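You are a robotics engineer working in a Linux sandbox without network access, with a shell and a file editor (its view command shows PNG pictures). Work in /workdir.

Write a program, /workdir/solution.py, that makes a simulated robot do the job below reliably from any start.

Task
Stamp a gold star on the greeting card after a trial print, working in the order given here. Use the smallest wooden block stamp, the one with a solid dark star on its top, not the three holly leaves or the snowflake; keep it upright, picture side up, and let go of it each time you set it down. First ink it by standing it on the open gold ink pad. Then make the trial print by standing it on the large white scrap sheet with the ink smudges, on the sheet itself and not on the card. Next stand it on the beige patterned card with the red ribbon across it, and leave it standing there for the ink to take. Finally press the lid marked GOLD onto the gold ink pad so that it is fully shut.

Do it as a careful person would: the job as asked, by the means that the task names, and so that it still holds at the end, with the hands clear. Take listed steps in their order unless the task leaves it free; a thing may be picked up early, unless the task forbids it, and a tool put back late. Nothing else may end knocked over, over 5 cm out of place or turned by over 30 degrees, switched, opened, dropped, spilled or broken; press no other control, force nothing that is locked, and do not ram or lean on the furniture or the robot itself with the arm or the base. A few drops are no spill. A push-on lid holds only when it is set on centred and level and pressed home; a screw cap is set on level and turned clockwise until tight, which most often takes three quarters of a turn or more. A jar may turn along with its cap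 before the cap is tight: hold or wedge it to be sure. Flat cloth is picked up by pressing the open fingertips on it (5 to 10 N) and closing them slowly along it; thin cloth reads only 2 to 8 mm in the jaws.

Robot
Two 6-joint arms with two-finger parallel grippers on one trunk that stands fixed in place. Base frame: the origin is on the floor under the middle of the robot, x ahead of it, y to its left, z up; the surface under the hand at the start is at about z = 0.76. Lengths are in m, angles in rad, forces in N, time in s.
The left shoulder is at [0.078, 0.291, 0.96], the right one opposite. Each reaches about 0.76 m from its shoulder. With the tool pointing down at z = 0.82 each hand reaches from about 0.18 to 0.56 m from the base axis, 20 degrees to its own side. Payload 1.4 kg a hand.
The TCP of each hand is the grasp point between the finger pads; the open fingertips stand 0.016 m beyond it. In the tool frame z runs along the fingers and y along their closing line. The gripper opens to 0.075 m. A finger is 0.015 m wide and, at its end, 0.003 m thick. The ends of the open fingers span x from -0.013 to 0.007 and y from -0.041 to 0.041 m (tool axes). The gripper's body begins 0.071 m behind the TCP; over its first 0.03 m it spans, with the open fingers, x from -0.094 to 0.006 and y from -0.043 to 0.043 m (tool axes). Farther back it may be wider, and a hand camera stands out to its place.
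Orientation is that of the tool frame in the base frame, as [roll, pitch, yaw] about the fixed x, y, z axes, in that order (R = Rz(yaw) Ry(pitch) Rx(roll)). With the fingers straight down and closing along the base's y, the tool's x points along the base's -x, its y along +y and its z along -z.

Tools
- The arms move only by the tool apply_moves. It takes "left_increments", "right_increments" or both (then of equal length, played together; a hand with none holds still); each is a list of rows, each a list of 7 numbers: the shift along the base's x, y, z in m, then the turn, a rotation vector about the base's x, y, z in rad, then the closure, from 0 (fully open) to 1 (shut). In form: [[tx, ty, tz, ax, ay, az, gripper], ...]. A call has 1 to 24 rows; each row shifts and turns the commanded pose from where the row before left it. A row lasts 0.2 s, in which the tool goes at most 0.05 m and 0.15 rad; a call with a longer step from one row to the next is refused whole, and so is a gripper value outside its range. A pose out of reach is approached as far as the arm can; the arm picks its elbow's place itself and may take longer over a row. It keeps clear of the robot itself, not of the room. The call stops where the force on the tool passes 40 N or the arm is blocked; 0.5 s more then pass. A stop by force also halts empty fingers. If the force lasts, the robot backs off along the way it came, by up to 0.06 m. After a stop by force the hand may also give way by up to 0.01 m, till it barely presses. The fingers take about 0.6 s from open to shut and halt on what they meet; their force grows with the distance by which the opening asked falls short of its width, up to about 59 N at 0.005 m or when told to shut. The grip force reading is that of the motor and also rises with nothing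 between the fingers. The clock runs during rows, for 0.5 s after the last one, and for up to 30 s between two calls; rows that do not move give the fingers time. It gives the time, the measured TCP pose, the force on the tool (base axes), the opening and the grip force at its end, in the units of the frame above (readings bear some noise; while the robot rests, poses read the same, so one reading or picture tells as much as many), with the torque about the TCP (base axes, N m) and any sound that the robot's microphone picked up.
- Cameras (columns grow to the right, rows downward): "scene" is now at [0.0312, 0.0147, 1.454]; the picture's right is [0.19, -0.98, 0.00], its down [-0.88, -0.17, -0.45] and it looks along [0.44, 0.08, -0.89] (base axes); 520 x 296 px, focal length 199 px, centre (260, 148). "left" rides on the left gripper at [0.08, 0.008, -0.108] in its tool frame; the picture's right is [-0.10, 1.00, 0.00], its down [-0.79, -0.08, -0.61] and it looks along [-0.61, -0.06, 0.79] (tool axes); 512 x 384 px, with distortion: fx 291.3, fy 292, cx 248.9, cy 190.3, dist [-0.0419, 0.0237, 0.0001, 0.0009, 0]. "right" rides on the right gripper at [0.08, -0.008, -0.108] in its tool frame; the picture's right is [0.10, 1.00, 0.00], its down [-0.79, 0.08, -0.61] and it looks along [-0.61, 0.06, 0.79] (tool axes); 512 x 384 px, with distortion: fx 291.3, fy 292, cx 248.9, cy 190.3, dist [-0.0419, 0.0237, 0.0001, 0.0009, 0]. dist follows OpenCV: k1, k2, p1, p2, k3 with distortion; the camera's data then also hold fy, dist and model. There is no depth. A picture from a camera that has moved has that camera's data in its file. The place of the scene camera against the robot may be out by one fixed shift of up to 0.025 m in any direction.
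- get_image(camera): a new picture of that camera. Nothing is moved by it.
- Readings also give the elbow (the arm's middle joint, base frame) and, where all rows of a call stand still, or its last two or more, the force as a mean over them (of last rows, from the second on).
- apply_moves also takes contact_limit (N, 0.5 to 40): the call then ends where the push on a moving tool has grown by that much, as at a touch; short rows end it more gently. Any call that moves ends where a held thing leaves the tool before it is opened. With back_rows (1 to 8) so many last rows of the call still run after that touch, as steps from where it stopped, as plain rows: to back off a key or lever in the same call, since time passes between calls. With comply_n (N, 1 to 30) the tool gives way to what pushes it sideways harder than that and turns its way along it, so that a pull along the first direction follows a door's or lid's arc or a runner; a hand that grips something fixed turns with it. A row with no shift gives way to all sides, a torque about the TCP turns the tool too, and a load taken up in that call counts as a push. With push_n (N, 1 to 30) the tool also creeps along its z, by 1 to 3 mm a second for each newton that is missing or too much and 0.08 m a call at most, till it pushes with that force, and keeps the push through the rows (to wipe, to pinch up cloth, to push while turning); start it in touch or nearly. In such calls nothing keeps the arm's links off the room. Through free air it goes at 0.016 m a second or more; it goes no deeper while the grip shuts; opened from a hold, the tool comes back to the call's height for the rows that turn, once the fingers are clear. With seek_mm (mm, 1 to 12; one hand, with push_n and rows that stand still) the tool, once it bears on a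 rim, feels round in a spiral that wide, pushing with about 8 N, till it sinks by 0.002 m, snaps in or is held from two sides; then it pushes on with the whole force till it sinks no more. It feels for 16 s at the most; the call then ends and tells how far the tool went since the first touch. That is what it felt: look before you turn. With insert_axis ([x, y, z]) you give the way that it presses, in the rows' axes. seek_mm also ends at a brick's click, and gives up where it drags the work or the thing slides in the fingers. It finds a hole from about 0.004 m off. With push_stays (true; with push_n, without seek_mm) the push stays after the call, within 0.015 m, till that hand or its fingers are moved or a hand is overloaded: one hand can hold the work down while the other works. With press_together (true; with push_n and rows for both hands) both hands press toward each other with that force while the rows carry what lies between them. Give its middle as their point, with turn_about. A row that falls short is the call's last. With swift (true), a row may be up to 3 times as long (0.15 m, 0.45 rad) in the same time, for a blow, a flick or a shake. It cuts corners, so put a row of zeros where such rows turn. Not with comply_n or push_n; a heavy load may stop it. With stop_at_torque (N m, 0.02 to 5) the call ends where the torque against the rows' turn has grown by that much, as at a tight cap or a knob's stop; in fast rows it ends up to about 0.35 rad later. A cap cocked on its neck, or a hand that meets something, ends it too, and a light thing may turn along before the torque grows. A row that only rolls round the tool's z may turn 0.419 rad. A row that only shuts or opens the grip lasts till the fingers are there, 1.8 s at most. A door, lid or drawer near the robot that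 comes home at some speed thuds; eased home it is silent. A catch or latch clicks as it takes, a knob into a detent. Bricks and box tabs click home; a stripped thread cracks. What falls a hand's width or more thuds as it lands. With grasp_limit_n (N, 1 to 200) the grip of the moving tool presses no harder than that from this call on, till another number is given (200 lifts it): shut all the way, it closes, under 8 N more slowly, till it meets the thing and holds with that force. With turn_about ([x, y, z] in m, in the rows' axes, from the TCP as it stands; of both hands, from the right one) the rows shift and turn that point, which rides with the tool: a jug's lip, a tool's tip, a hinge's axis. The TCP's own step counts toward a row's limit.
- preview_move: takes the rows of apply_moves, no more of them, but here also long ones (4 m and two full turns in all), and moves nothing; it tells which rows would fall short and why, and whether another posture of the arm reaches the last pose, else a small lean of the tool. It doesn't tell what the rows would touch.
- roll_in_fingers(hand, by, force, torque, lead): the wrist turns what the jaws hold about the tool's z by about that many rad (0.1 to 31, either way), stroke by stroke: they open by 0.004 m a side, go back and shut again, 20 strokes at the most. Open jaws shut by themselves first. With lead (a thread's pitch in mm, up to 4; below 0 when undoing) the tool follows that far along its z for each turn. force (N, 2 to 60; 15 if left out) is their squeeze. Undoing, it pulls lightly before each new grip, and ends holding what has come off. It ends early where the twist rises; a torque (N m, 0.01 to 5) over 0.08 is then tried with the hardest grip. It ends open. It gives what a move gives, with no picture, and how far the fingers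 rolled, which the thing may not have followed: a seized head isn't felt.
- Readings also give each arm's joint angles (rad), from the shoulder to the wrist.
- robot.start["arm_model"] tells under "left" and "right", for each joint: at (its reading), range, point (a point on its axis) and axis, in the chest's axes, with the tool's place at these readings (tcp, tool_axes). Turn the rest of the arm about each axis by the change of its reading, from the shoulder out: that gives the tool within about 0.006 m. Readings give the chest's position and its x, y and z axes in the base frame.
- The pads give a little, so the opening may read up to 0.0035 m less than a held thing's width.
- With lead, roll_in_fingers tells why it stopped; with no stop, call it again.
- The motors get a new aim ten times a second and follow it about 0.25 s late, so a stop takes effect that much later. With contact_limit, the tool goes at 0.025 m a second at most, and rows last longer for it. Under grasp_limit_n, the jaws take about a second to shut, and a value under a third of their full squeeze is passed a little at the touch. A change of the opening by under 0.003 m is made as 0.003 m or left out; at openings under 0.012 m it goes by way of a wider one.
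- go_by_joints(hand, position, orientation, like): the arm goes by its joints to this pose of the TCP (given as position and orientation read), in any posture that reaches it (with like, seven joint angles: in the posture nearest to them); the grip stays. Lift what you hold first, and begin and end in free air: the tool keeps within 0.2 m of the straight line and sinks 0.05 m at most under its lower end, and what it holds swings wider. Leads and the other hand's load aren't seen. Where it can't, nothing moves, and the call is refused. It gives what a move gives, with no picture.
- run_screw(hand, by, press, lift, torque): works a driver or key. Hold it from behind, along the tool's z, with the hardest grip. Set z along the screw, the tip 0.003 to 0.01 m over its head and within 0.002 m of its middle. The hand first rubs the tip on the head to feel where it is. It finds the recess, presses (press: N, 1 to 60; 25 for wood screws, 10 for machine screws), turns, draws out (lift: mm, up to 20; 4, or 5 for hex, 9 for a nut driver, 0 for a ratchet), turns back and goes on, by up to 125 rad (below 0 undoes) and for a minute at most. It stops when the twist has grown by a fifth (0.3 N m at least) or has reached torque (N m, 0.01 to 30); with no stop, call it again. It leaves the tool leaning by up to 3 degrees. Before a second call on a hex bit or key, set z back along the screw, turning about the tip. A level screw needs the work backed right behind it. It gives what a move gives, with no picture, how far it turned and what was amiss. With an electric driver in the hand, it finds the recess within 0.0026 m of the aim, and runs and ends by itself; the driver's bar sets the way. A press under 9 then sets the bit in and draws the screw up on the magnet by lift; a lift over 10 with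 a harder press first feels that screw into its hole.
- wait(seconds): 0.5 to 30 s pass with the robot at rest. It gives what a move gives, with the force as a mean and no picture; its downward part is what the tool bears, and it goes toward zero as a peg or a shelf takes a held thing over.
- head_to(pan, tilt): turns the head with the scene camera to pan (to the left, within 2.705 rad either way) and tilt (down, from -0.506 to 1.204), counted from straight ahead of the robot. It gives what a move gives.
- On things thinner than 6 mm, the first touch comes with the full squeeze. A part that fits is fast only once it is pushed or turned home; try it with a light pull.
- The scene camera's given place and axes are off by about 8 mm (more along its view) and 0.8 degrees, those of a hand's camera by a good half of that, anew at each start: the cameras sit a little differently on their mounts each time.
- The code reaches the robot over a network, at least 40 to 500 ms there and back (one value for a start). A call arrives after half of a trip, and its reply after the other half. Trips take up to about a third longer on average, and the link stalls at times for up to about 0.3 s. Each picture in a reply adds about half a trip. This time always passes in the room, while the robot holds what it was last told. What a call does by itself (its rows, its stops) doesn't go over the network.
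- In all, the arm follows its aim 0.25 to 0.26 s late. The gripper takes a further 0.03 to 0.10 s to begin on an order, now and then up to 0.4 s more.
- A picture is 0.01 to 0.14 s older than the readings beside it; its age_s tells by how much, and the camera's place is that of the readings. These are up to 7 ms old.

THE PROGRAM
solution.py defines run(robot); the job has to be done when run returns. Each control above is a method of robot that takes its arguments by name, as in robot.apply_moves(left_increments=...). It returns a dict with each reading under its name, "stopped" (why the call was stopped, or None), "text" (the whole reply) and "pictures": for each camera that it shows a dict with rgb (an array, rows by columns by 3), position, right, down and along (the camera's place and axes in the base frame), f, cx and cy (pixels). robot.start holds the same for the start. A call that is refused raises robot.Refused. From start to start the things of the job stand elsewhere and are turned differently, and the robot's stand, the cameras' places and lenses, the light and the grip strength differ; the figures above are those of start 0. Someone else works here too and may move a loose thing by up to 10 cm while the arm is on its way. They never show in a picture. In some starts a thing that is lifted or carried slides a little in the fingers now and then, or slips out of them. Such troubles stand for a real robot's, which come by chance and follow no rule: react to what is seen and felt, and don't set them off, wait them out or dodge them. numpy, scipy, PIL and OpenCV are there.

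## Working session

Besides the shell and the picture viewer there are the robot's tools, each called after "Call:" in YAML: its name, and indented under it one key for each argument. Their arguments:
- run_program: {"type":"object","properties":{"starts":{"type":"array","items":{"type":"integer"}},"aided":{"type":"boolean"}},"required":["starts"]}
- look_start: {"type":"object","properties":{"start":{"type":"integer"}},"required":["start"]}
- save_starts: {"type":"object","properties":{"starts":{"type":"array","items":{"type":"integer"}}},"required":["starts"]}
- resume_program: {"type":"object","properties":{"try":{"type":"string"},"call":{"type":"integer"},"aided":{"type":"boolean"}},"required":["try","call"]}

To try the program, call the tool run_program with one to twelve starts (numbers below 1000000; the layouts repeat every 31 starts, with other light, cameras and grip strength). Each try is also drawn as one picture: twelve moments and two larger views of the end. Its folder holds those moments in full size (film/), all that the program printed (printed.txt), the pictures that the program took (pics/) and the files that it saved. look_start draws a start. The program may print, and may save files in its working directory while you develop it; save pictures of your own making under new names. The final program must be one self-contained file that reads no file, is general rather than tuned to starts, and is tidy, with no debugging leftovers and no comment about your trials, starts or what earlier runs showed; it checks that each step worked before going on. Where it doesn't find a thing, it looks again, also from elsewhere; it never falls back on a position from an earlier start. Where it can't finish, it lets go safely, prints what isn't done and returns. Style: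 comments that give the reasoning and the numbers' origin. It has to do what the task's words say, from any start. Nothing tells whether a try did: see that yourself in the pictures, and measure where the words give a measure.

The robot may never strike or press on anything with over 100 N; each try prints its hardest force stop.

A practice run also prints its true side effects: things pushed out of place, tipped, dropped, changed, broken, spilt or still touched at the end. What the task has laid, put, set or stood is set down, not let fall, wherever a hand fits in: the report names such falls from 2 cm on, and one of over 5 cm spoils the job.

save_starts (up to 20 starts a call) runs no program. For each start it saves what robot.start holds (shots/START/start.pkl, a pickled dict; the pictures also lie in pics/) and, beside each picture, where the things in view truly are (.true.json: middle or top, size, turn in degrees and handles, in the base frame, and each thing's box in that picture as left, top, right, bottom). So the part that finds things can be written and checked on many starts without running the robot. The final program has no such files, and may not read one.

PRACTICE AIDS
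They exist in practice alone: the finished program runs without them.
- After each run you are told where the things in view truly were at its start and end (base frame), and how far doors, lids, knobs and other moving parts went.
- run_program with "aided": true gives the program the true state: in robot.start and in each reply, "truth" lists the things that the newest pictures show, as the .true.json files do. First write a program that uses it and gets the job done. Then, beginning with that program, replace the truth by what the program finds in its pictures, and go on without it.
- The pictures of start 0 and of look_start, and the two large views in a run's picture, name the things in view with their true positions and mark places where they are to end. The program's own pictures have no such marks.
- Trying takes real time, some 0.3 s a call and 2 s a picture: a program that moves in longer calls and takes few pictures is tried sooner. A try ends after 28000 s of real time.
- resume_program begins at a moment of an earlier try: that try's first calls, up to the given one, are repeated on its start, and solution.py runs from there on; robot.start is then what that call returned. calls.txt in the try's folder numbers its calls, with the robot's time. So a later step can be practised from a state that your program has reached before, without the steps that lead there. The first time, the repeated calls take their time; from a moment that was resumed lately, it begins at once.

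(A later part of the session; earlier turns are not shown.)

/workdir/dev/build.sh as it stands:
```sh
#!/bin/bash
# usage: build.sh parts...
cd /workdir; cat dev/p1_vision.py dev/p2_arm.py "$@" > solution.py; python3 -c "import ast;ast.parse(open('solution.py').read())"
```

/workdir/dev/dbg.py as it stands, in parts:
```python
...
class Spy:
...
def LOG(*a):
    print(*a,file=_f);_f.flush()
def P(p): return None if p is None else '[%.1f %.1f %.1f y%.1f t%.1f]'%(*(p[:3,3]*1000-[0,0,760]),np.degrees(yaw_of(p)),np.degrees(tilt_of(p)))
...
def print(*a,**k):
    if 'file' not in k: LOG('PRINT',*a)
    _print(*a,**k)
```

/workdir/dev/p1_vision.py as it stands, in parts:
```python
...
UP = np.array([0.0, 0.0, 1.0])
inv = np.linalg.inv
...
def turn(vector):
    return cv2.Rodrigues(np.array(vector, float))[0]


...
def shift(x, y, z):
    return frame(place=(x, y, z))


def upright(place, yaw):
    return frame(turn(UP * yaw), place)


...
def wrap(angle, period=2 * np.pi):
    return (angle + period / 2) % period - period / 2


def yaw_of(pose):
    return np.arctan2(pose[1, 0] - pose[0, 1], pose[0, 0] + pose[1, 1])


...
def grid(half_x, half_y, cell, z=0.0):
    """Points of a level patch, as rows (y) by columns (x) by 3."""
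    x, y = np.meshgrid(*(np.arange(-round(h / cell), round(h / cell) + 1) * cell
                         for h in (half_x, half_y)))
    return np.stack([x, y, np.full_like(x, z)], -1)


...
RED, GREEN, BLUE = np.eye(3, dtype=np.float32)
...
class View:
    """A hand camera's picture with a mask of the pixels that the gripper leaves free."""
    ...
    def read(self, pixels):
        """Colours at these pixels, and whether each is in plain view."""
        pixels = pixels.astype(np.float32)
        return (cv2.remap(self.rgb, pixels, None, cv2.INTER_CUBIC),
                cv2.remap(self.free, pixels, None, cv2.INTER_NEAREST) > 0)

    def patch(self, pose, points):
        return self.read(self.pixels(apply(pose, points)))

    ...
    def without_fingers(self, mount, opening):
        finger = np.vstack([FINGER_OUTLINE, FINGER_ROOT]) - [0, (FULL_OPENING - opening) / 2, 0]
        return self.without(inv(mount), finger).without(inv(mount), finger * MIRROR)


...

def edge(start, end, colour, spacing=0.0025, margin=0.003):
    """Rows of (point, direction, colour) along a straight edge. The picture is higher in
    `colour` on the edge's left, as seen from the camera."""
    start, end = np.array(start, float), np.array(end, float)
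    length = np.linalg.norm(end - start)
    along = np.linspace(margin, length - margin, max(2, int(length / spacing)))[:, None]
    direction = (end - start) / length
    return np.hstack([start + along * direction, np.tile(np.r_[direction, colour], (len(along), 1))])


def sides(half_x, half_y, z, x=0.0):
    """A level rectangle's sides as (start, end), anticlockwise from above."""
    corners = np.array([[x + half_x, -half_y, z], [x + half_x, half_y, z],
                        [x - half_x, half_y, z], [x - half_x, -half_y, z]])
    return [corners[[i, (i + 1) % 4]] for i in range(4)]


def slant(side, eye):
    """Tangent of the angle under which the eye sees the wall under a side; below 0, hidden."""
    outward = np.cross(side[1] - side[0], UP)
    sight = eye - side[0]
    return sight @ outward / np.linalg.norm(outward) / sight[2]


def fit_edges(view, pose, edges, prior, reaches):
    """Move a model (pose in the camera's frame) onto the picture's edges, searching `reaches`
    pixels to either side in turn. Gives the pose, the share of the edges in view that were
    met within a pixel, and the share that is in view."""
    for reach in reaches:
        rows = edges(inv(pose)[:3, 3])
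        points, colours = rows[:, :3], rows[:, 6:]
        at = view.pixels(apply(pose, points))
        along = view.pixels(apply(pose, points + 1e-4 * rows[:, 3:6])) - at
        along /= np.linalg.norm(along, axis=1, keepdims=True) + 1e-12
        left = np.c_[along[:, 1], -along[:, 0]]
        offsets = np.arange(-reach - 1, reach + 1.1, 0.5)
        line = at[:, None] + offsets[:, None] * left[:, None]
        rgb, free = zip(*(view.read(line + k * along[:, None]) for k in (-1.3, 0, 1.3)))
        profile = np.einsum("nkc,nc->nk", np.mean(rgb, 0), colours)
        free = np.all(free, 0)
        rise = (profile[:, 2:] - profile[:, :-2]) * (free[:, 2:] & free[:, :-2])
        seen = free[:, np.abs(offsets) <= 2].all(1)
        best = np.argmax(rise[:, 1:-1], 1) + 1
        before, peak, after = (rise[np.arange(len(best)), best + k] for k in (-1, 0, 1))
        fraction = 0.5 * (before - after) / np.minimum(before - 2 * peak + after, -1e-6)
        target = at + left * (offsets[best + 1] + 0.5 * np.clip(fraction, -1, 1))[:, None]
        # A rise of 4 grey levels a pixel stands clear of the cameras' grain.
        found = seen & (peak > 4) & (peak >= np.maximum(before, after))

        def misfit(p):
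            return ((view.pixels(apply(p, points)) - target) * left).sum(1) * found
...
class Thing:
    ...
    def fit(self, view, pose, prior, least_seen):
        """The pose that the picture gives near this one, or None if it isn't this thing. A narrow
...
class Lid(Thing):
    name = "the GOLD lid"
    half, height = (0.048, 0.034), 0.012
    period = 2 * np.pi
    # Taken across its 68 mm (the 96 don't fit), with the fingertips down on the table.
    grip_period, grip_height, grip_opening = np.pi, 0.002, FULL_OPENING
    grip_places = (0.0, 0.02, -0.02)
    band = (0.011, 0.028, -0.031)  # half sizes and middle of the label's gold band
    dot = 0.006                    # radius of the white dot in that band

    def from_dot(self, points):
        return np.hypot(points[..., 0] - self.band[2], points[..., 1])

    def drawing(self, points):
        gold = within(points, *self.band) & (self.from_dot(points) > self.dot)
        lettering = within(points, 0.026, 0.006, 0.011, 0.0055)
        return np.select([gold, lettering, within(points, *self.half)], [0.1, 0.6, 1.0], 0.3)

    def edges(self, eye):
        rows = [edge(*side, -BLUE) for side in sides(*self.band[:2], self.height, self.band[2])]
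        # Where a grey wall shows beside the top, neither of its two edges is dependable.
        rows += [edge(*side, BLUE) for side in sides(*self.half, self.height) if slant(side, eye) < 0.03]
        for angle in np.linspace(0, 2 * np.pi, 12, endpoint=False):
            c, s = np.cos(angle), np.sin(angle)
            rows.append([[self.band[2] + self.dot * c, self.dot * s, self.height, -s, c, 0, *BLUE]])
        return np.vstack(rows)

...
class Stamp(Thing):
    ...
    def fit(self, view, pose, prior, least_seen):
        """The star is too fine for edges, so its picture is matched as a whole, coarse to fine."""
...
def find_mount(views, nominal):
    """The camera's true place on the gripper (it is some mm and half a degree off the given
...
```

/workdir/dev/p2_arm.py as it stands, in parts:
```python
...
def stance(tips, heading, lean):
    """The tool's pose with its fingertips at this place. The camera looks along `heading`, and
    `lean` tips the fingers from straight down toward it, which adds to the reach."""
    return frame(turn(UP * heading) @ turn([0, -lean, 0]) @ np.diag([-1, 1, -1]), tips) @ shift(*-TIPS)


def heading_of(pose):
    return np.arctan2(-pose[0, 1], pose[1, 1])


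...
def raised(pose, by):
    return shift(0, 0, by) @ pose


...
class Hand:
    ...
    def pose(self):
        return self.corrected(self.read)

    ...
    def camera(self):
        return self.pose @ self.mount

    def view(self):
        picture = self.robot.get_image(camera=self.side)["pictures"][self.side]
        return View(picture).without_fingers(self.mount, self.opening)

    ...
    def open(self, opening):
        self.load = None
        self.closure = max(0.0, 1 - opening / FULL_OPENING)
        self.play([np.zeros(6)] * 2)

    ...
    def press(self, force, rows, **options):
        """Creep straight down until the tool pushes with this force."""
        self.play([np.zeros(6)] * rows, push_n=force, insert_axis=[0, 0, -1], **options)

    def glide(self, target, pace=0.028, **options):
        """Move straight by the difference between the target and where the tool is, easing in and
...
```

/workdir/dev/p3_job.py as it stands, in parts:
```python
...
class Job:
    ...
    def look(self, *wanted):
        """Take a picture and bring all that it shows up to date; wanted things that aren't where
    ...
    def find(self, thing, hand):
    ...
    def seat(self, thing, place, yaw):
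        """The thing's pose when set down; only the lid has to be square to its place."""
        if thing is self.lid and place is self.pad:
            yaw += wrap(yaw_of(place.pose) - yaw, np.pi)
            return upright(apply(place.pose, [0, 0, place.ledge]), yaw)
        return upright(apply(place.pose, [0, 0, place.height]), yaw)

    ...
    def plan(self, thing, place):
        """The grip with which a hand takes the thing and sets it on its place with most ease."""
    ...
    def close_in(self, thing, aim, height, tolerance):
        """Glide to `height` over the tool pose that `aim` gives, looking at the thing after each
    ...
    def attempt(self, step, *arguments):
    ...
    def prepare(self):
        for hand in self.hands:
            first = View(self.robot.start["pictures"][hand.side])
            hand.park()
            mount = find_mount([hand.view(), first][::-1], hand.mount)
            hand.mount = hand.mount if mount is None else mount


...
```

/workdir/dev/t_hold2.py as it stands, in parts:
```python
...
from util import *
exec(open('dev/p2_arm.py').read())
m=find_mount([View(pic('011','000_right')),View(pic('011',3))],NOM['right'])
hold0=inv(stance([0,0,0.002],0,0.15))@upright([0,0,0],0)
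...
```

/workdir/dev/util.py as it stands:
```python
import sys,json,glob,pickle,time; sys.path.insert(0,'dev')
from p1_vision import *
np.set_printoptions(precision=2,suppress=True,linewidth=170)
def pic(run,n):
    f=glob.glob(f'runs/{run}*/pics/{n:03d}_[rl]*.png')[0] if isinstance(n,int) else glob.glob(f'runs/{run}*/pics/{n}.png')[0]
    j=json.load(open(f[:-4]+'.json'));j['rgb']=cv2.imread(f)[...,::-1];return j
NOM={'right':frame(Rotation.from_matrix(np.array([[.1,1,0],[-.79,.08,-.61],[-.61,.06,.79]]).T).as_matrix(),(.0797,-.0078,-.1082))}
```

View /tmp/m.png

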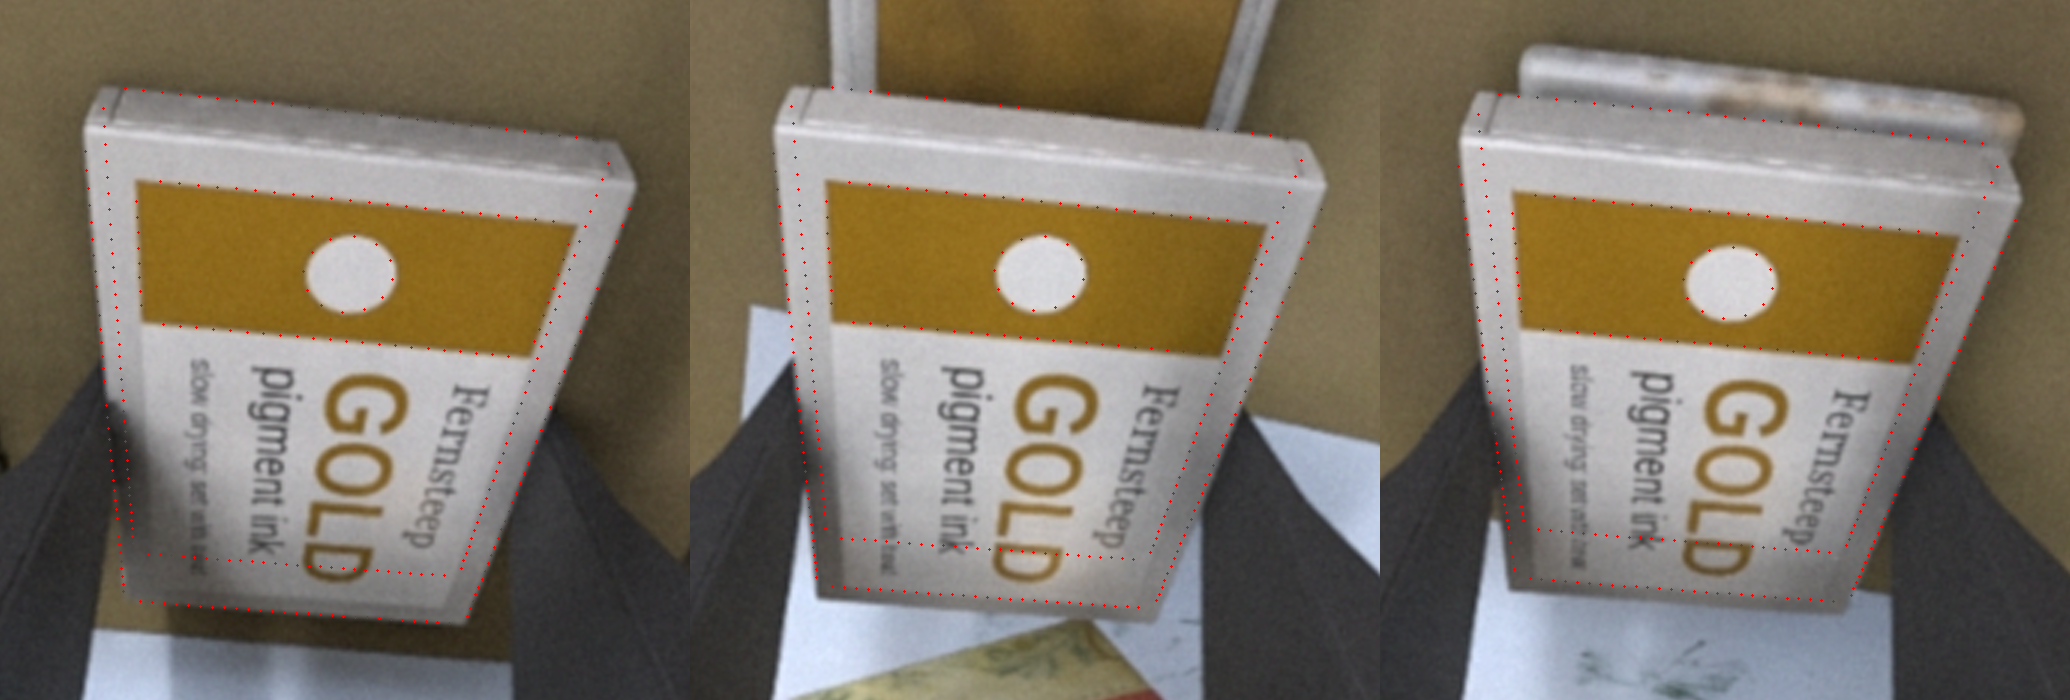

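```bash
cd /workdir && cat > dev/t_letter.py <<'E'
import sys; sys.path.insert(0,'dev')
from util import *
exec(open('dev/p2_arm.py').read())
m=find_mount([View(pic('011','000_right')),View(pic('011',3))],NOM['right'])
out=[]
for n,h in ((21,0.052),(26,0.023),(35,0.002)):
    hold0=inv(stance([0,0,h],0,0.15))@upright([0,0,0],0)
    p_=pic('011',n);v=View(p_).without_fingers(m,0.075);th=Lid()
    p=th.fit(v,inv(m)@hold0,lambda p:np.zeros(1),0.4);print(th.quality)
    if p is None: continue
    g=grid(0.05,0.036,0.0001,0.012)
    v.rgb=p_['rgb'].astype(np.float32)
    rgb,free=v.patch(p,g);out.append(rgb)
im=np.clip(np.mean(out,0),0,255).astype(np.uint8)
np.save('/tmp/lidtop.npy',im)
d=im[::-1,:,::-1].copy()
for x in range(-50,51,10): cv2.line(d,(500+x*10,0),(500+x*10,20),(0,0,255),1);cv2.putText(d,str(x),(490+x*10,35),0,0.5,(0,0,255))
for y in range(-30,31,10): cv2.line(d,(0,360-y*10),(20,360-y*10),(0,0,255),1);cv2.putText(d,str(y),(22,365-y*10),0,0.5,(0,0,255))
cv2.imwrite('/tmp/m.png',d)
for o in out:
    b=o[360+50:360+80,:,2].mean(0);g=np.gradient(cv2.GaussianBlur(b[None],(0,0),2)[0])
    print([((i-500)/10,int(np.sign(g[i]))) for i in range(5,995) if abs(g[i])>1.2 and abs(g[i])==abs(g[i-4:i+5]).max()])
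E
python3 dev/t_letter.py
```

```text
(np.float64(1.0), np.float64(1.0), np.float32(0.7883029), np.float32(0.68041664))
(np.float64(1.0), np.float64(1.0), np.float32(0.79109097), np.float32(0.6860376))
(np.float64(0.9607843137254902), np.float64(0.8742857142857143), np.float32(0.7979075), np.float32(0.68582064))
[(-48.3, 1), (-47.1, -1), (-41.8, -1), (-34.0, 1), (-27.9, -1), (-20.2, 1), (-14.4, -1), (-11.9, 1), (-7.7, -1), (-2.2, 1), (-0.1, -1), (2.5, 1), (9.7, -1), (12.1, 1), (14.4, -1), (16.9, 1), (25.6, -1), (28.0, 1), (34.4, -1), (36.5, 1), (42.7, -1), (48.2, -1)]
[(-48.4, 1), (-47.4, -1), (-41.9, -1), (-34.7, 1), (-34.1, 1), (-28.1, -1), (-20.1, 1), (-14.2, -1), (-11.8, 1), (-7.6, -1), (-2.2, 1), (-0.1, -1), (2.5, 1), (9.8, -1), (12.1, 1), (14.8, -1), (16.9, 1), (25.6, -1), (28.1, 1), (34.3, -1), (36.6, 1), (42.7, -1), (47.9, -1)]
[(-49.5, 1), (-48.4, 1), (-47.3, -1), (-41.9, -1), (-34.3, 1), (-27.8, -1), (-20.2, 1), (-14.2, -1), (-11.8, 1), (-7.5, -1), (-2.2, 1), (0.0, -1), (2.3, 1), (10.0, -1), (12.4, 1), (14.6, -1), (17.0, 1), (25.9, -1), (27.9, 1), (34.1, -1), (36.9, 1), (42.6, -1), (47.9, -1)]
```

View /tmp/m.png

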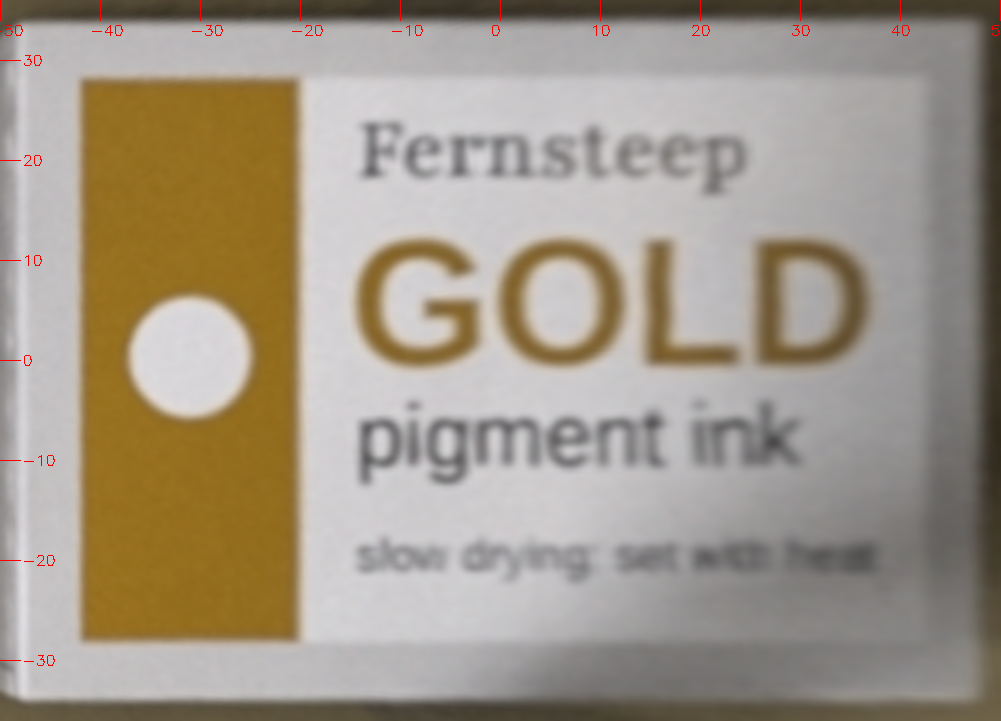

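```bash
cd /workdir && python3 - <<'E'
import re
s=open('dev/p1_vision.py').read()
s=s.replace('''def edge(start, end, colour, spacing=0.0025, margin=0.003):
    """Rows of (point, direction, colour) along a straight edge. The picture is higher in
    `colour` on the edge's left, as seen from the camera."""''','''def edge(start, end, colour, spacing=0.0025, margin=0.003, either=False):
    """Rows of (point, direction, colour, either) along a straight edge. The picture is higher in
    `colour` on the edge's left, as seen from the camera; with `either`, on one of its sides."""''')
s=s.replace('''    return np.hstack([start + along * direction, np.tile(np.r_[direction, colour], (len(along), 1))])''',
'''    return np.array([[*point, *direction, *colour, either] for point in start + along * direction])''')
s=s.replace("points, colours = rows[:, :3], rows[:, 6:]","points, colours, either = rows[:, :3], rows[:, 6:9], rows[:, 9:] > 0")
s=s.replace('''        rise = (profile[:, 2:] - profile[:, :-2]) * (free[:, 2:] & free[:, :-2])
''','''        rise = (profile[:, 2:] - profile[:, :-2]) * (free[:, 2:] & free[:, :-2])
        rise = np.where(either, np.abs(rise), rise)
''')
s=s.replace('''        rows += [edge(*side, BLUE) for side in sides(*self.half, self.height) if slant(side, eye) < 0.03]
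''','''        rows += [edge(*side, BLUE, either=True) for side in sides(*self.half, self.height)
                 if slant(side, eye) < 0.03]
        if np.linalg.norm(eye) < 0.22:  # near enough to make out a stroke of 2.5 mm
            for x in self.stems:
                rows += [edge(*(side + [0, 0.006, 0]), -BLUE, 0.001, 0.0)
                         for side in sides(0.0012, 0.0035, self.height, x)[::2]]
''')
s=s.replace("-s, c, 0, *BLUE]])","-s, c, 0, *BLUE, False]])")
s=s.replace('''    dot = 0.006                    # radius of the white dot in that band
''','''    dot = 0.006                    # radius of the white dot in that band
    stems = (0.0157, 0.0267)       # x of the upright strokes of L and D
''')
open('dev/p1_vision.py','w').write(s)
E
python3 dev/t_hold2.py | awk 'NR%2==0'; cat dev/t_things.py | head -50
```

```text
35 [0.99 0.82 0.8  0.69] (array([ 2.13, -2.22, 18.17]), array([ 0.15, -0.23, -0.43]))
37 [0.98 0.84 0.8  0.68] (array([ 2.29,  0.01, 18.15]), array([ 0.32, -0.13,  0.47]))
42 [0.96 0.83 0.8  0.69] (array([ 2.18,  0.13, 18.43]), array([-0.09, -0.08,  0.32]))
44 [0.97 0.83 0.8  0.68] (array([ 2.21,  0.14, 18.39]), array([-0.06, -0.07,  0.31]))
46 [1.   0.83 0.8  0.69] (array([ 2.32,  0.14, 18.26]), array([-0.02,  0.3 ,  0.3 ]))
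48 [0.99 0.83 0.81 0.68] (array([ 2.29,  0.13, 18.3 ]), array([0.03, 0.28, 0.31]))
53 [1.   0.83 0.79 0.68] (array([ 2.35,  0.11, 18.26]), array([0.06, 0.54, 0.34]))
55 [0.99 0.83 0.8  0.68] (array([ 2.63,  0.12, 17.99]), array([-0.07,  2.85,  0.37]))
import sys,pickle,time; sys.path.insert(0,'dev')
from p1_vision import *
from t_mount import nominal
cv2.setNumThreads(1)
np.set_printoptions(precision=1,suppress=True,linewidth=170)
O=pickle.load(open('dev/set1.pkl','rb'))
def tpose(t): return upright([*t['centre'][:2],0.76],np.radians(t['yaw']))
def mkprior(camera,foot,st,sz):
    def prior(p):
        return np.r_[(p[:3,2]-camera[2,:3])/st,(inv(p)[2,3]-(camera[2,3]-foot))/sz]
    return prior
K={'lid':(Lid,'gold ink pad lid'),'pad':(Pad,'gold ink pad'),'card':(Card,'acetate card front'),'stamp':(Stamp,'star stamp')}
for key in sys.argv[1].split(','):
  cls,name=K[key];E=[];W=[];t0=time.time();n=0
  for s,L in [(s,O[s]) for s in map(int,sys.argv[2].split(','))]:
    mounts={}
    for h in['right','left']:
        os_=[o for o in L if o['h']==h];N=nominal(dict(os_[0]['r'],pictures={h:os_[0]['pic']}),h)
        mounts[h]=find_mount([View(os_[0]['pic'])],N)
    for k,o in enumerate(L):
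        p=o['pic'];v=View(p).without_fingers(mounts[o['h']],0.075)
        cam=frame(Rotation.from_matrix(np.c_[p['right'],p['down'],p['along']]).as_matrix(),p['position'])
        if k in (0,12) or k>12 and key!='card': continue
        th=cls();good=o['sc']>180 and o['sc']>0.7*o['n']
        Tt=(o['Tc'] if good else inv(cam))@tpose(o['T'][name])
        vis=v.patch(Tt,grid(*th.half,0.002,th.height))[1].mean();dist=np.linalg.norm(Tt[:3,3])
        res=None;Q=[];n+=1
        for g in th.guesses(v,cam,0.76):
            th.quality=()
            res=th.fit(v,inv(cam)@g,mkprior(cam,0.76,0.07,0.015),0.55);Q.append(np.round(th.quality,2).tolist())
            if res is not None: break
        if res is None:
            if vis>0.8 and dist<0.4: print(key,s,k,'MISS vis %.2f d %.2f'%(vis,dist),Q)
            continue
        D=inv(Tt)@res;w=np.degrees(turn_of(D[:3,:3]@turn(UP*-round(yaw_of(D)/(np.pi/2 if key=='stamp' else np.pi))*(np.pi/2 if key=='stamp' else np.pi))))
        e=np.r_[D[:3,3]*1000,w]
        if np.abs(e[:3]).max()>(5 if dist<0.25 else 12) or np.abs(w).max()>(4 if dist<0.25 else 6): 
            if good or np.abs(e[:3]).max()>30: print(key,s,k,'ERR vis %.2f d %.2f'%(vis,dist),e,Q[-1],np.round(getattr(th,'ways',[]),2).tolist(),np.round(getattr(th,'ways2',[]),2).tolist())
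        if key=='stamp': W.append([dist]+[(lambda w:w[-1]-w[-2])(sorted(w)) for w in(th.ways,th.ways2)]+[np.argmax(th.ways)==np.argmax(th.ways2)])
        if good: E.append(np.r_[dist,vis,e,th.quality])
  E=np.array(E);np.set_printoptions(precision=2)
  for nm,m in[('near',E[:,0]<0.25),('far',E[:,0]>=0.25)]:
    if m.any(): print(key,nm,m.sum(),'median',np.median(E[m,2:8],0),'mad',1.48*np.median(np.abs(E[m,2:8]-np.median(E[m,2:8],0)),0),'q',np.percentile(E[m,8:],[0,10,100],axis=0).T.tolist().__repr__()[:0],np.percentile(E[m,8:],[0,10,100],axis=0).T.round(2).tolist())
  print('s/pic',(time.time()-t0)/n)
  if W: print('margins',np.percentile(np.array(W,float),[0,5,20,50],axis=0))
```

```bash
cd /workdir && python3 -c "
import pickle;O=pickle.load(open('dev/set1.pkl','rb'));print(list(O))" && python3 dev/t_things.py lid $(python3 -c "
import pickle;O=pickle.load(open('dev/set1.pkl','rb'));print(','.join(map(str,O)))") | cut -c1-200
cat > dev/x1.py <<'E'
def rel(robot):
    l,p=robot.truth['gold ink pad lid'],robot.truth['gold ink pad']
    d=turn(UP*-np.radians(p['yaw']))@(np.array(l['centre'])-p['centre'])*1000
    return 'TRUE lid-pad %s dyaw %.0f tilt %s z %s pad %s %s'%(d[:2],wrap(l['yaw']-p['yaw'],180),l['tilt'],l['foot_top_z'],p['centre'],p['yaw'])
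def run(robot):
    robot=Spy(robot);job=Job(robot);job.prepare();hand=job.right;lid,pad=job.lid,job.pad
    job.find(pad,hand);job.find(pad,hand);job.find(lid,hand)
    grip,heading=job.plan(lid,pad)
    job.attempt(job.take,lid,grip)
    yaw=heading+yaw_of(hand.pose@hand.hold)-heading_of(hand.pose)
    fw=turn(UP*heading)[:,0]
    def aim(o=0): return shift(*fw*o)@job.seat(lid,pad,yaw)@inv(hand.hold)
    def believed():
        d=inv(pad.pose)@hand.pose@hand.hold;return 'BEL '+P(raised(d,0.76))
    job.close_in(pad,lambda:aim(0.04),0.031,0.008)
    job.close_in(pad,lambda:aim(0.022),0.028,0.003)
    for h in (0.028,0.022,0.016,0.012,0.008):
        hand.glide(raised(aim(),h),0.003);hand.view();LOG('H',h,believed(),rel(robot))
    hand.press(15,3,seek_mm=5);job.look();LOG('  seek',believed(),rel(robot))
    hand.press(30,5);job.look();LOG('  pressed',believed(),rel(robot))
    hand.open(0.075);hand.rise(0.06);job.look();LOG('  left',rel(robot))
E
dev/build.sh dev/p3_job.py dev/dbg.py dev/x1.py
```

```text
[0, 1, 2, 4, 5, 8, 15, 19]
lid 0 3 MISS vis 0.96 d 0.32 [[0.64, 0.47], [0.71, 0.82], [0.46, 0.72], [0.14, 1.0]]
lid 1 3 MISS vis 0.84 d 0.33 [[0.85, 0.47], [0.73, 0.66], [0.29, 0.88], [0.46, 0.51]]
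lid 4 3 MISS vis 1.00 d 0.32 [[1.0, 0.2], [0.6, 0.98], [0.36, 0.83], [0.37, 0.79]]
lid 4 5 MISS vis 1.00 d 0.26 [[0.48, 0.56], [0.71, 0.52], [0.68, 0.91], [0.35, 0.61]]
lid near 22 median [-0.06 -0.01 -0.14 -0.27  0.39 -0.11] mad [0.19 0.07 0.34 0.13 0.11 0.06] q  [[0.99, 1.0, 1.0], [0.81, 0.9, 1.0], [0.73, 0.75, 0.81], [0.66, 0.67, 0.68]]
lid far 23 median [ 0.16 -0.28 -0.83 -0.    0.11 -0.09] mad [0.19 0.35 0.83 0.52 0.27 0.14] q  [[0.94, 1.0, 1.0], [0.58, 0.75, 1.0], [0.31, 0.45, 0.78], [0.56, 0.62, 0.69]]
s/pic 2.6958942928097467
```

Call:
run_program:
  starts: [0,1,2]
  aided: true

```text
start 0: the program ran to its end; ended at 97 s after 54 calls; force stops 0; side effects: none; picture: runs/012_start0/film.png
truly, at the start (base frame, m): star stamp middle [0.544, -0.174, 0.772], turned -86.0 degrees; gold ink pad middle [0.462, -0.063, 0.768], turned 97.0 degrees; scrap card sheet middle [0.404, 0.146, 0.76], turned 88.0 degrees; acetate card front middle [0.405, 0.181, 0.761], turned 43.0 degrees; brown ink pad lid middle [0.35, -0.415, 0.773], turned 178.0 degrees; brown ink pad middle [0.35, -0.415, 0.768], turned 178.0 degrees; embossing machine crank middle [0.525, -0.456, 0.906], turned to 0.0 degrees (shut 0.0, open 360.0); embossing machine roller middle [0.525, -0.595, 0.824], turned to 0.0 degrees (shut 0.0, open 360.0); embossing machine middle [0.525, -0.595, 0.849], turned 90.0 degrees; red ink pad lid middle [0.335, -0.32, 0.773], turned 92.0 degrees; red ink pad middle [0.335, -0.32, 0.768], turned 92.0 degrees; navy eraser block middle [0.357, 0.37, 0.77], turned 76.0 degrees; white foam tape roll middle [0.386, 0.381, 0.782], turned 77.0 degrees; gold ink pad lid middle [0.37, -0.07, 0.766], turned 90.0 degrees; gold border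 sticker middle [0.547, 0.184, 0.761], turned 108.0 degrees; grey sanding block middle [0.469, 0.37, 0.78], turned 78.0 degrees
truly, at the end (base frame, m): star stamp middle [0.544, -0.174, 0.772], turned -86.0 degrees; gold ink pad middle [0.45, -0.07, 0.768], turned 97.0 degrees; scrap card sheet middle [0.404, 0.146, 0.76], turned 88.0 degrees; acetate card front middle [0.405, 0.181, 0.761], turned 43.0 degrees; gold ink pad lid middle [0.449, -0.075, 0.775], turned 97.0 degrees; square stamp block middle [0.61, -0.065, 0.766], turned 81.0 degrees; holly stamp middle [0.59, 0.03, 0.772], turned 90.0 degrees; snowflake stamp middle [0.615, -0.15, 0.772], turned 102.0 degrees; navy eraser block middle [0.357, 0.37, 0.77], turned 76.0 degrees; white foam tape roll middle [0.386, 0.381, 0.782], turned 77.0 degrees; stamping platform lid middle [0.57, -0.29, 0.78], turned to -0.2 degrees (shut 0.0, open 115.0); stamping platform middle [0.57, -0.29, 0.772], turned 90.0 degrees; greeting cling stamp middle [0.575, -0.29, 0.775], turned 90.0 degrees; red ink pad lid middle [0.335, -0.32, 0.773], turned 92.0 degrees; clear plastic tray middle [0.43, 0.387, 0.775], turned 76.0 degrees; gold border sticker middle [0.547, 0.184, 0.761], turned 108.0 degrees
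truly, parts that move: embossing machine crank turns from 0 (shut) to 360 (open) degrees: 0 at the start, 0 to 0 on the way, 0 at the end; embossing machine roller turns from 0 (shut) to 360 (open) degrees: 0 at the start, 0 to 0 on the way, 0 at the end; stamping platform lid turns from 0 (shut) to 115 (open) degrees: -0.2 at the start, -0.2 to -0.2 on the way, -0.2 at the end

start 1: the program crashed; ended at 49 s after 28 calls; force stops 0; side effects: gold pad/cap is still touched; picture: runs/012_start1/film.png
truly, at the start (base frame, m): star stamp middle [0.374, -0.236, 0.772], turned -67.0 degrees; gold ink pad middle [0.496, -0.112, 0.768], turned 23.0 degrees; scrap card sheet middle [0.404, 0.096, 0.76], turned 88.0 degrees; acetate card front middle [0.405, 0.131, 0.761], turned 43.0 degrees; gold ink pad lid middle [0.37, -0.12, 0.766], turned 90.0 degrees; red ink pad lid middle [0.335, -0.37, 0.773], turned 92.0 degrees; red ink pad middle [0.335, -0.37, 0.768], turned 92.0 degrees; brown ink pad lid middle [0.35, -0.465, 0.773], turned 178.0 degrees; navy eraser block middle [0.357, 0.32, 0.77], turned 76.0 degrees; brown ink pad middle [0.35, -0.465, 0.768], turned 178.0 degrees; white foam tape roll middle [0.386, 0.331, 0.782], turned 77.0 degrees; stamping platform lid middle [0.57, -0.34, 0.78], turned to -0.2 degrees (shut 0.0, open 115.0); stamping platform middle [0.57, -0.34, 0.772], turned 90.0 degrees; greeting cling stamp middle [0.575, -0.34, 0.775], turned 90.0 degrees; gold border sticker middle [0.547, 0.134, 0.761], turned 108.0 degrees; grey sanding block middle [0.469, 0.32, 0.78], turned 78.0 degrees
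truly, at the end (base frame, m): star stamp middle [0.374, -0.236, 0.772], turned -67.0 degrees; gold ink pad middle [0.496, -0.112, 0.768], turned 23.0 degrees; scrap card sheet middle [0.404, 0.096, 0.76], turned 88.0 degrees; acetate card front middle [0.405, 0.131, 0.761], turned 43.0 degrees; gold ink pad lid middle [0.366, -0.123, 0.803], turned 90.0 degrees; navy eraser block middle [0.357, 0.32, 0.77], turned 76.0 degrees; white foam tape roll middle [0.386, 0.331, 0.782], turned 77.0 degrees; square stamp block middle [0.61, -0.115, 0.766], turned 81.0 degrees; holly stamp middle [0.59, -0.02, 0.772], turned 90.0 degrees; red ink pad lid middle [0.335, -0.37, 0.773], turned 92.0 degrees; red ink pad middle [0.335, -0.37, 0.768], turned 92.0 degrees; snowflake stamp middle [0.615, -0.2, 0.772], turned 102.0 degrees; clear plastic tray middle [0.43, 0.337, 0.775], turned 76.0 degrees; black foam stamping mat middle [0.445, 0.335, 0.77], turned 77.0 degrees; grey sanding block middle [0.469, 0.32, 0.78], turned 78.0 degrees; stamping platform lid middle [0.57, -0.34, 0.78], turned to -0.2 degrees (shut 0.0, open 115.0)
truly, parts that move: stamping platform lid turns from 0 (shut) to 115 (open) degrees: -0.2 at the start, -0.2 to -0.2 on the way, -0.2 at the end; embossing machine crank turns from 0 (shut) to 360 (open) degrees: 0 at the start, 0 to 0 on the way, 0 at the end; seal press lever turns from 24 (shut) to 0 (open) degrees: 24 at the start, 24 to 24 on the way, 24 at the end
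Traceback (most recent call last):
  File "solution.py", line 1118, in run
    job.close_in(pad,lambda:aim(0.04),0.031,0.008)
    ~~~~~~~~~~~~^^^^^^^^^^^^^^^^^^^^^^^^^^^^^^^^^^
  File "solution.py", line 1084, in g
    try: r=f(self,*a,**k)
           ~^^^^^^^^^^^^^
  File "solution.py", line 925, in close_in
    raise Trouble(f"{thing.name} is out of reach for this grip")
<run_path>.Trouble: the gold ink pad is out of reach for this grip

start 2: the program ran to its end; ended at 133 s after 85 calls; force stops 0; side effects: none; picture: runs/012_start2/film.png
truly, at the start (base frame, m): star stamp middle [0.437, -0.154, 0.772], turned -39.0 degrees; gold ink pad middle [0.552, -0.104, 0.768], turned 63.0 degrees; scrap card sheet middle [0.454, 0.146, 0.76], turned 88.0 degrees; acetate card front middle [0.455, 0.181, 0.761], turned 43.0 degrees; gold ink pad lid middle [0.42, -0.07, 0.766], turned 90.0 degrees; red ink pad lid middle [0.385, -0.32, 0.773], turned 92.0 degrees; red ink pad middle [0.385, -0.32, 0.768], turned 92.0 degrees; navy eraser block middle [0.407, 0.37, 0.77], turned 76.0 degrees; white foam tape roll middle [0.436, 0.381, 0.782], turned 77.0 degrees; brown ink pad lid middle [0.4, -0.415, 0.773], turned 178.0 degrees; brown ink pad middle [0.4, -0.415, 0.768], turned 178.0 degrees; gold border sticker middle [0.597, 0.184, 0.761], turned 108.0 degrees; grey sanding block middle [0.519, 0.37, 0.78], turned 78.0 degrees; gem sticker sheet middle [0.615, 0.188, 0.76], turned 108.0 degrees; clear plastic tray middle [0.48, 0.387, 0.775], turned 76.0 degrees; black foam stamping mat middle [0.495, 0.385, 0.77], turned 77.0 degrees
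truly, at the end (base frame, m): star stamp middle [0.437, -0.154, 0.772], turned -39.0 degrees; gold ink pad middle [0.51, -0.131, 0.768], turned 64.0 degrees; scrap card sheet middle [0.454, 0.146, 0.76], turned 88.0 degrees; acetate card front middle [0.455, 0.181, 0.761], turned 43.0 degrees; gold ink pad lid middle [0.512, -0.133, 0.776], turned 63.0 degrees; snowflake stamp middle [0.665, -0.15, 0.772], turned 102.0 degrees; square stamp block middle [0.66, -0.065, 0.766], turned 81.0 degrees; stamping platform lid middle [0.62, -0.29, 0.78], turned to -0.2 degrees (shut 0.0, open 115.0); stamping platform middle [0.62, -0.29, 0.772], turned 90.0 degrees; greeting cling stamp middle [0.625, -0.29, 0.775], turned 90.0 degrees; red ink pad lid middle [0.385, -0.32, 0.773], turned 92.0 degrees; holly stamp middle [0.64, 0.03, 0.772], turned 90.0 degrees; green ink pad lid middle [0.76, -0.155, 0.766], turned 86.0 degrees; green ink pad middle [0.745, -0.045, 0.768], turned 96.0 degrees; navy eraser block middle [0.407, 0.37, 0.77], turned 76.0 degrees; white foam tape roll middle [0.436, 0.381, 0.782], turned 77.0 degrees
truly, parts that move: embossing machine crank turns from 0 (shut) to 360 (open) degrees: 0 at the start, 0 to 0 on the way, 0 at the end; seal press lever turns from 24 (shut) to 0 (open) degrees: 24 at the start, 24 to 24 on the way, 24 at the end; stamping platform lid turns from 0 (shut) to 115 (open) degrees: -0.2 at the start, -0.2 to -0.2 on the way, -0.2 at the end
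Beginning again: something is in the way at the GOLD lid.
```

```bash
cd /workdir && for s in 0 2; do cut -c1-230 runs/012_start$s/log.txt | grep -A60 PLAN; done
```

```text
PLAN the GOLD lid -> the gold ink pad: right lean 0.00 take 90 set 97 fwd 0.000
 #17 r tips [363.7 -62.3  49.2] h90 sag [-0.3  2.5] d2.2 OK Lid [367.1 -60.3 0.0 y90.0 t0.0] q[1.0, 1.0, 0.78, 0.68] 
  closed in 0.050 off [3.3 2.1 2.8]
 #19 r tips [368.9 -56.4  33.1] h90 sag [-0.2  2.5] d1.5 OK Lid [366.1 -59.7 0.0 y90.0 t0.0] q[1.0, 1.0, 0.77, 0.68] 
 #21 r tips [365.7 -59.3  23. ] h90 sag [-0.2  2.6] d1.9 OK Lid [366.0 -59.7 0.0 y90.1 t0.0] q[1.0, 1.0, 0.78, 0.68] 
  closed in 0.022 off [ 0.3 -0.5  1. ]
 #23 r tips [365.1 -59.9   3.6] h90 sag [-0.3  2.6] d1.2 OK Lid [366.3 -59.6 0.0 y90.0 t0.0] q[0.92, 0.91, 0.79, 0.68] 
  closed in 0.000 off [ 1.2  0.3 -1.6]
   #24 t=49.7 {'grasp_limit_n': 25} [364.9 -58.  780.6] [-1.5, -0.9, 1.2] 0.0677 []
 #25 r tips [364.9 -60.    3.4] h90 sag [-0.3  2.6] d1.2 OK  load [364.8 -59.6 0.0 y89.7 t0.1] hold [ 1.6  0.1 19.4] q[0.96, 0.83, 0.78, 0.68]
 #29 r tips [456.4  -7.4  54.6] h97 sag [-0.3  2.6] d1.2 OK Pad [459.5 -53.7 1.0 y97.1 t0.3] q[1.0, 0.2, 0.57, 0.63, 0.95] load [456.2 -6.9 51.1 y97.3 t1.5] hold [ 1.5  0.2 19.5] q[0.96, 0.83, 0.78, 0.68]
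 #31 r tips [456.1 -13.3  43.9] h97 sag [-0.3  2.6] d1.2 OK Pad [459.8 -53.3 0.6 y97.0 t0.3] q[1.0, 0.19, 0.56, 0.63, 0.94] load [455.9 -12.8 40.4 y97.2 t0.2] hold [ 1.5  0.2 19.5] q[0.92, 0.83, 0.79, 0.69]
  closed in 0.031 off [-1.2 -0.8 -1.8]
 #33 r tips [453.5 -35.6  28. ] h97 sag [-0.3  2.6] d1.2 OK Pad [460.7 -56.1 1.3 y97.0 t0.4] q[1.0, 0.28, 0.51, 0.63, 0.94] load [453.3 -35.2 24.5 y97.2 t1.5] hold [ 1.6  0.2 19.5] q[0.98, 0.83, 0.79, 0.68]
 #35 r tips [457.7 -35.6  37.1] h97 sag [-0.3  2.6] d1.2 OK Pad [460.8 -56.2 1.3 y96.9 t0.3] q[1.0, 0.28, 0.54, 0.63, 0.95] load [457.5 -35.2 33.6 y97.0 t0.3] hold [ 1.6  0.2 19.5] q[0.96, 0.83, 0.79, 0.68]
  closed in 0.028 off [0.4 0.8 2.7]
H 0.028 BEL [-0.1 0.9 35.5 y0.1 t0.3] TRUE lid-pad [1.1 0.9] dyaw 0 tilt 0 z [0.795, 0.807] pad [0.462, -0.064, 0.768] 97.0
H 0.022 BEL [0.2 -0.1 33.4 y0.1 t0.2] TRUE lid-pad [ 1.  -0.1] dyaw 0 tilt 0 z [0.794, 0.806] pad [0.462, -0.064, 0.768] 97.0
H 0.016 BEL [2.0 -4.1 27.6 y-0.2 t1.1] TRUE lid-pad [ 2.5 -4.3] dyaw 0 tilt 1 z [0.787, 0.802] pad [0.462, -0.064, 0.768] 97.0
H 0.012 BEL [-1.0 0.0 21.5 y-0.1 t0.5] TRUE lid-pad [-1.   0.1] dyaw 0 tilt 0 z [0.782, 0.795] pad [0.462, -0.064, 0.768] 97.0
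H 0.008 BEL [-1.1 -0.3 15.6 y-0.1 t0.3] TRUE lid-pad [-1.1 -0.9] dyaw 0 tilt 0 z [0.776, 0.789] pad [0.462, -0.064, 0.768] 97.0
   #46 t=88.2 {'push_n': 15, 'insert_axis': [0, 0, -1], 'seek_mm': 5} [463.  -55.1 790.6] [2.7, 3.2, 12.3] 0.0677 ['the right tool went since the first touch: [0.0, -0.0008, 0.0002]']
 #47 r tips [464.2 -56.6  13.4] h97 sag [-0.3  2.6] d1.2 OK  load [464.1 -56.4 10.7 y97.1 t2.6] hold [ 1.8  0.3 18.7] q[0.99, 0.83, 0.79, 0.68]
  seek BEL [-0.6 -3.3 9.4 y0.2 t2.4] TRUE lid-pad [-0.4 -3. ] dyaw 0 tilt 3 z [0.77, 0.786] pad [0.463, -0.064, 0.768] 97.0
   #48 t=90.3 {'push_n': 30, 'insert_axis': [0, 0, -1]} [462.9 -55.3 786.8] [-3.6, -0.6, 19.4] 0.0677 []
 #49 r tips [464.1 -56.8   9.6] h97 sag [-0.3  2.6] d1.2 OK  load [463.6 -56.6 8.0 y97.0 t1.1] hold [ 1.7  0.6 17.6] q[0.99, 0.82, 0.79, 0.68]
  pressed BEL [-0.7 -2.8 6.7 y0.1 t0.8] TRUE lid-pad [-1.4 -2.9] dyaw 0 tilt 1 z [0.77, 0.784] pad [0.463, -0.064, 0.768] 97.0
   #50 t=92.7 {} [460.  -57.9 791.4] [-0.4, 0.6, 1.4] 0.075 ["right hand out of reach, approached as far as the arm can: row 1 (row 1: the arm can't take that pose from this posture; short by 0.0 m and 0.052 rad)"]
 #54 r tips [446.6 -72.1  58.7] h97 sag [-0.3  2.6] d1.2 OK  
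  left TRUE lid-pad [-4.8  1.6] dyaw 0 tilt 3 z [0.767, 0.783] pad [0.45, -0.07, 0.768] 97.0
PLAN the GOLD lid -> the gold ink pad: right lean 0.52 take 93 set 66 fwd 0.000
 #22 r tips [416.4 -61.7  50.5] h93 sag [0.2 4.9] d3.8 OK Lid [420.7 -59.7 0.0 y92.3 t0.0] q[1.0, 1.0, 0.72, 0.68] 
  closed in 0.050 off [4.3 2.  1.5]
 #24 r tips [422.1 -57.9  24.8] h93 sag [0.2 5.5] d4.5 OK Lid [419.3 -58.5 0.0 y92.3 t0.0] q[0.93, 1.0, 0.71, 0.67] 
 #26 r tips [418.1 -61.2  18.2] h92 sag [0.1 5.1] d4.6 OK Lid [419.3 -57.5 0.0 y92.5 t0.0] q[0.99, 1.0, 0.7, 0.66] 
 #28 r tips [417.6 -59.1  18.2] h92 sag [0.1 5. ] d5.1 OK Lid [419.4 -57.1 0.0 y92.5 t0.0] q[1.0, 1.0, 0.7, 0.66] 
 #30 r tips [417.2 -59.6  21.2] h92 sag [0.2 5.5] d5.2 OK Lid [420.1 -58.6 0.0 y92.4 t0.0] q[0.96, 1.0, 0.7, 0.67] 
 #32 r tips [419.8 -57.   24.8] h93 sag [0.2 5.7] d5.2 OK Lid [419.5 -57.8 -0.0 y92.5 t0.0] q[0.93, 1.0, 0.71, 0.67] 
  closed in 0.022 off [-0.3 -0.8 -0.8]
 #34 r tips [427.8 -53.2  17.8] h92 sag [0.4 4.9] d4.9 OK Lid [419.8 -58.3 0.0 y92.5 t0.0] q[0.95, 0.92, 0.71, 0.67] 
 #36 r tips [427.2 -53.   16.9] h92 sag [0.4 4.9] d3.5 OK Lid [419.1 -58.1 0.0 y92.4 t0.0] q[0.95, 0.92, 0.71, 0.67] 
 #38 r tips [426.7 -52.7  16.4] h92 sag [0.6 4.7] d2.2 OK Lid [418.5 -57.6 0.0 y92.5 t0.0] q[0.94, 0.92, 0.71, 0.67] 
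PRINT Beginning again: something is in the way at the GOLD lid.
 #44 r tips [417.6 -59.1  47.6] h92 sag [0.4 5. ] d4.2 OK Lid [407.0 -64.8 0.0 y90.3 t0.0] q[1.0, 1.0, 0.75, 0.68] 
 #46 r tips [403.  -65.8  41.6] h91 sag [0.4 5.1] d4.9 OK Lid [406.5 -63.2 0.0 y90.4 t0.0] q[1.0, 1.0, 0.73, 0.68] 
 #48 r tips [406.8 -63.2  51.4] h90 sag [0.5 5. ] d5.5 OK Lid [406.2 -63.2 0.0 y90.5 t0.0] q[1.0, 1.0, 0.74, 0.68] 
  closed in 0.050 off [-0.6  0.   0.6]
 #50 r tips [410.3 -60.7  34.8] h90 sag [0.6 5. ] d4.8 OK Lid [405.9 -62.9 0.0 y90.6 t0.0] q[0.99, 1.0, 0.72, 0.68] 
 #52 r tips [405.7 -63.3  23.5] h90 sag [0.5 5. ] d4.2 OK Lid [405.5 -62.3 0.0 y90.5 t0.0] q[0.97, 1.0, 0.71, 0.67] 
  closed in 0.022 off [-0.2  1.   0.5]
 #54 r tips [406.6 -62.6   3.8] h90 sag [0.3 5. ] d4.3 OK Lid [406.1 -62.4 0.0 y90.5 t0.0] q[0.91, 0.87, 0.67, 0.65] 
  closed in 0.000 off [-0.5  0.2 -1.8]
   #55 t=84.0 {'grasp_limit_n': 25} [405.7 -68.4 782.8] [-2.3, -0.9, 2.0] 0.0674 []
 #56 r tips [405.6 -62.3   3.6] h91 sag [0.3 5. ] d4.3 OK  load [405.6 -62.1 -0.3 y90.7 t0.1] hold [ 3.8  0.1 19.5] q[0.97, 0.79, 0.67, 0.65]
 #60 r tips [572.4 -55.   54.4] h67 sag [0.3 5. ] d4.3 OK Pad [553.8 -100.4 2.9 y65.6 t0.4] q[1.0, 0.44, 0.63, 0.65, 0.94] load [572.3 -55.2 50.6 y66.5 t1.6] hold [ 4.1  0.1 19.2] q[0.87, 0.8, 0.66, 0.65]
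 #62 r tips [571.8 -65.1  45.3] h65 sag [0.3 5. ] d4.3 OK Pad [555.9 -96.0 1.5 y65.5 t0.4] q[1.0, 0.43, 0.66, 0.64, 0.92] load [571.6 -65.2 41.6 y65.4 t0.5] hold [ 4.   0.2 19.2] q[0.89, 0.8, 0.65, 0.65]
  closed in 0.031 off [ 0.5  5.8 -2.1]
 #64 r tips [560.9 -76.6  28.1] h65 sag [0.3 5. ] d4.3 OK Pad [555.3 -97.3 2.4 y65.6 t0.3] q[1.0, 0.42, 0.62, 0.65, 0.9] load [560.7 -76.5 24.2 y65.2 t2.1] hold [ 3.9  0.1 19.4] q[0.94, 0.8, 0.66, 0.65]
 #66 r tips [562.2 -77.7  36.6] h65 sag [0.3 5. ] d4.3 OK Pad [555.2 -97.9 2.7 y65.7 t0.3] q[1.0, 0.42, 0.63, 0.66, 0.92] load [562.0 -77.8 32.8 y65.7 t0.5] hold [ 4.   0.2 19.2] q[0.95, 0.8, 0.66, 0.65]
  closed in 0.028 off [ 2.1 -0.   4.9]
H 0.028 BEL [0.8 -1.7 37.7 y-0.2 t0.3] TRUE lid-pad [ 0.9 -1.8] dyaw 0 tilt 1 z [0.797, 0.81] pad [0.552, -0.104, 0.768] 63.0
H 0.022 BEL [-0.3 -0.7 32.5 y0.1 t0.4] TRUE lid-pad [-0.4 -1.3] dyaw 0 tilt 1 z [0.791, 0.805] pad [0.552, -0.104, 0.768] 63.0
H 0.016 BEL [0.9 -1.8 31.1 y0.1 t0.8] TRUE lid-pad [ 1.4 -2.7] dyaw 0 tilt 1 z [0.791, 0.806] pad [0.552, -0.104, 0.768] 63.0
H 0.012 BEL [0.9 -0.6 21.5 y0.1 t0.2] TRUE lid-pad [ 0.  -2.2] dyaw 0 tilt 1 z [0.782, 0.795] pad [0.552, -0.104, 0.768] 63.0
H 0.008 BEL [0.2 -0.4 16.6 y0.1 t0.3] TRUE lid-pad [ 0.  -2.2] dyaw 0 tilt 1 z [0.777, 0.79] pad [0.552, -0.104, 0.768] 63.0
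   #77 t=124.0 {'push_n': 15, 'insert_axis': [0, 0, -1], 'seek_mm': 5} [ 553.6 -106.7  793.6] [3.5, 3.5, 9.7] 0.0674 ['the right tool went since the first touch: [0.0002, 0.0001, -0.001]']
 #78 r tips [558.4 -99.1  15.9] h66 sag [0.3 5. ] d4.3 OK  load [558.8 -98.7 12.2 y66.3 t12.1] hold [ 4.   0.2 19.2] q[0.31, 0.72]
  seek BEL [0.8 -3.6 9.5 y0.6 t11.9] TRUE lid-pad [ 0.5 -3.1] dyaw 0 tilt 2 z [0.77, 0.785] pad [0.554, -0.102, 0.768] 63.0
   #79 t=126.1 {'push_n': 30, 'insert_axis': [0, 0, -1]} [ 554.7 -107.   789.4] [-6.1, -1.3, 21.4] 0.0675 []
 #80 r tips [559.4 -98.9  12. ] h66 sag [0.3 5. ] d4.3 OK  load [559.8 -98.4 8.2 y66.5 t13.2] hold [ 4.   0.2 19.2] q[0.24, 0.78]
  pressed BEL [1.5 -4.4 5.5 y0.8 t13.1] TRUE lid-pad [ 0.5 -3.1] dyaw 1 tilt 0 z [0.77, 0.783] pad [0.555, -0.102, 0.768] 63.0
 #85 r tips [ 508.6 -135.    57.3] h65 sag [0.3 5. ] d4.3 OK  
  left TRUE lid-pad [-0.9 -2.7] dyaw -1 tilt 2 z [0.769, 0.783] pad [0.51, -0.131, 0.768] 64.0
```

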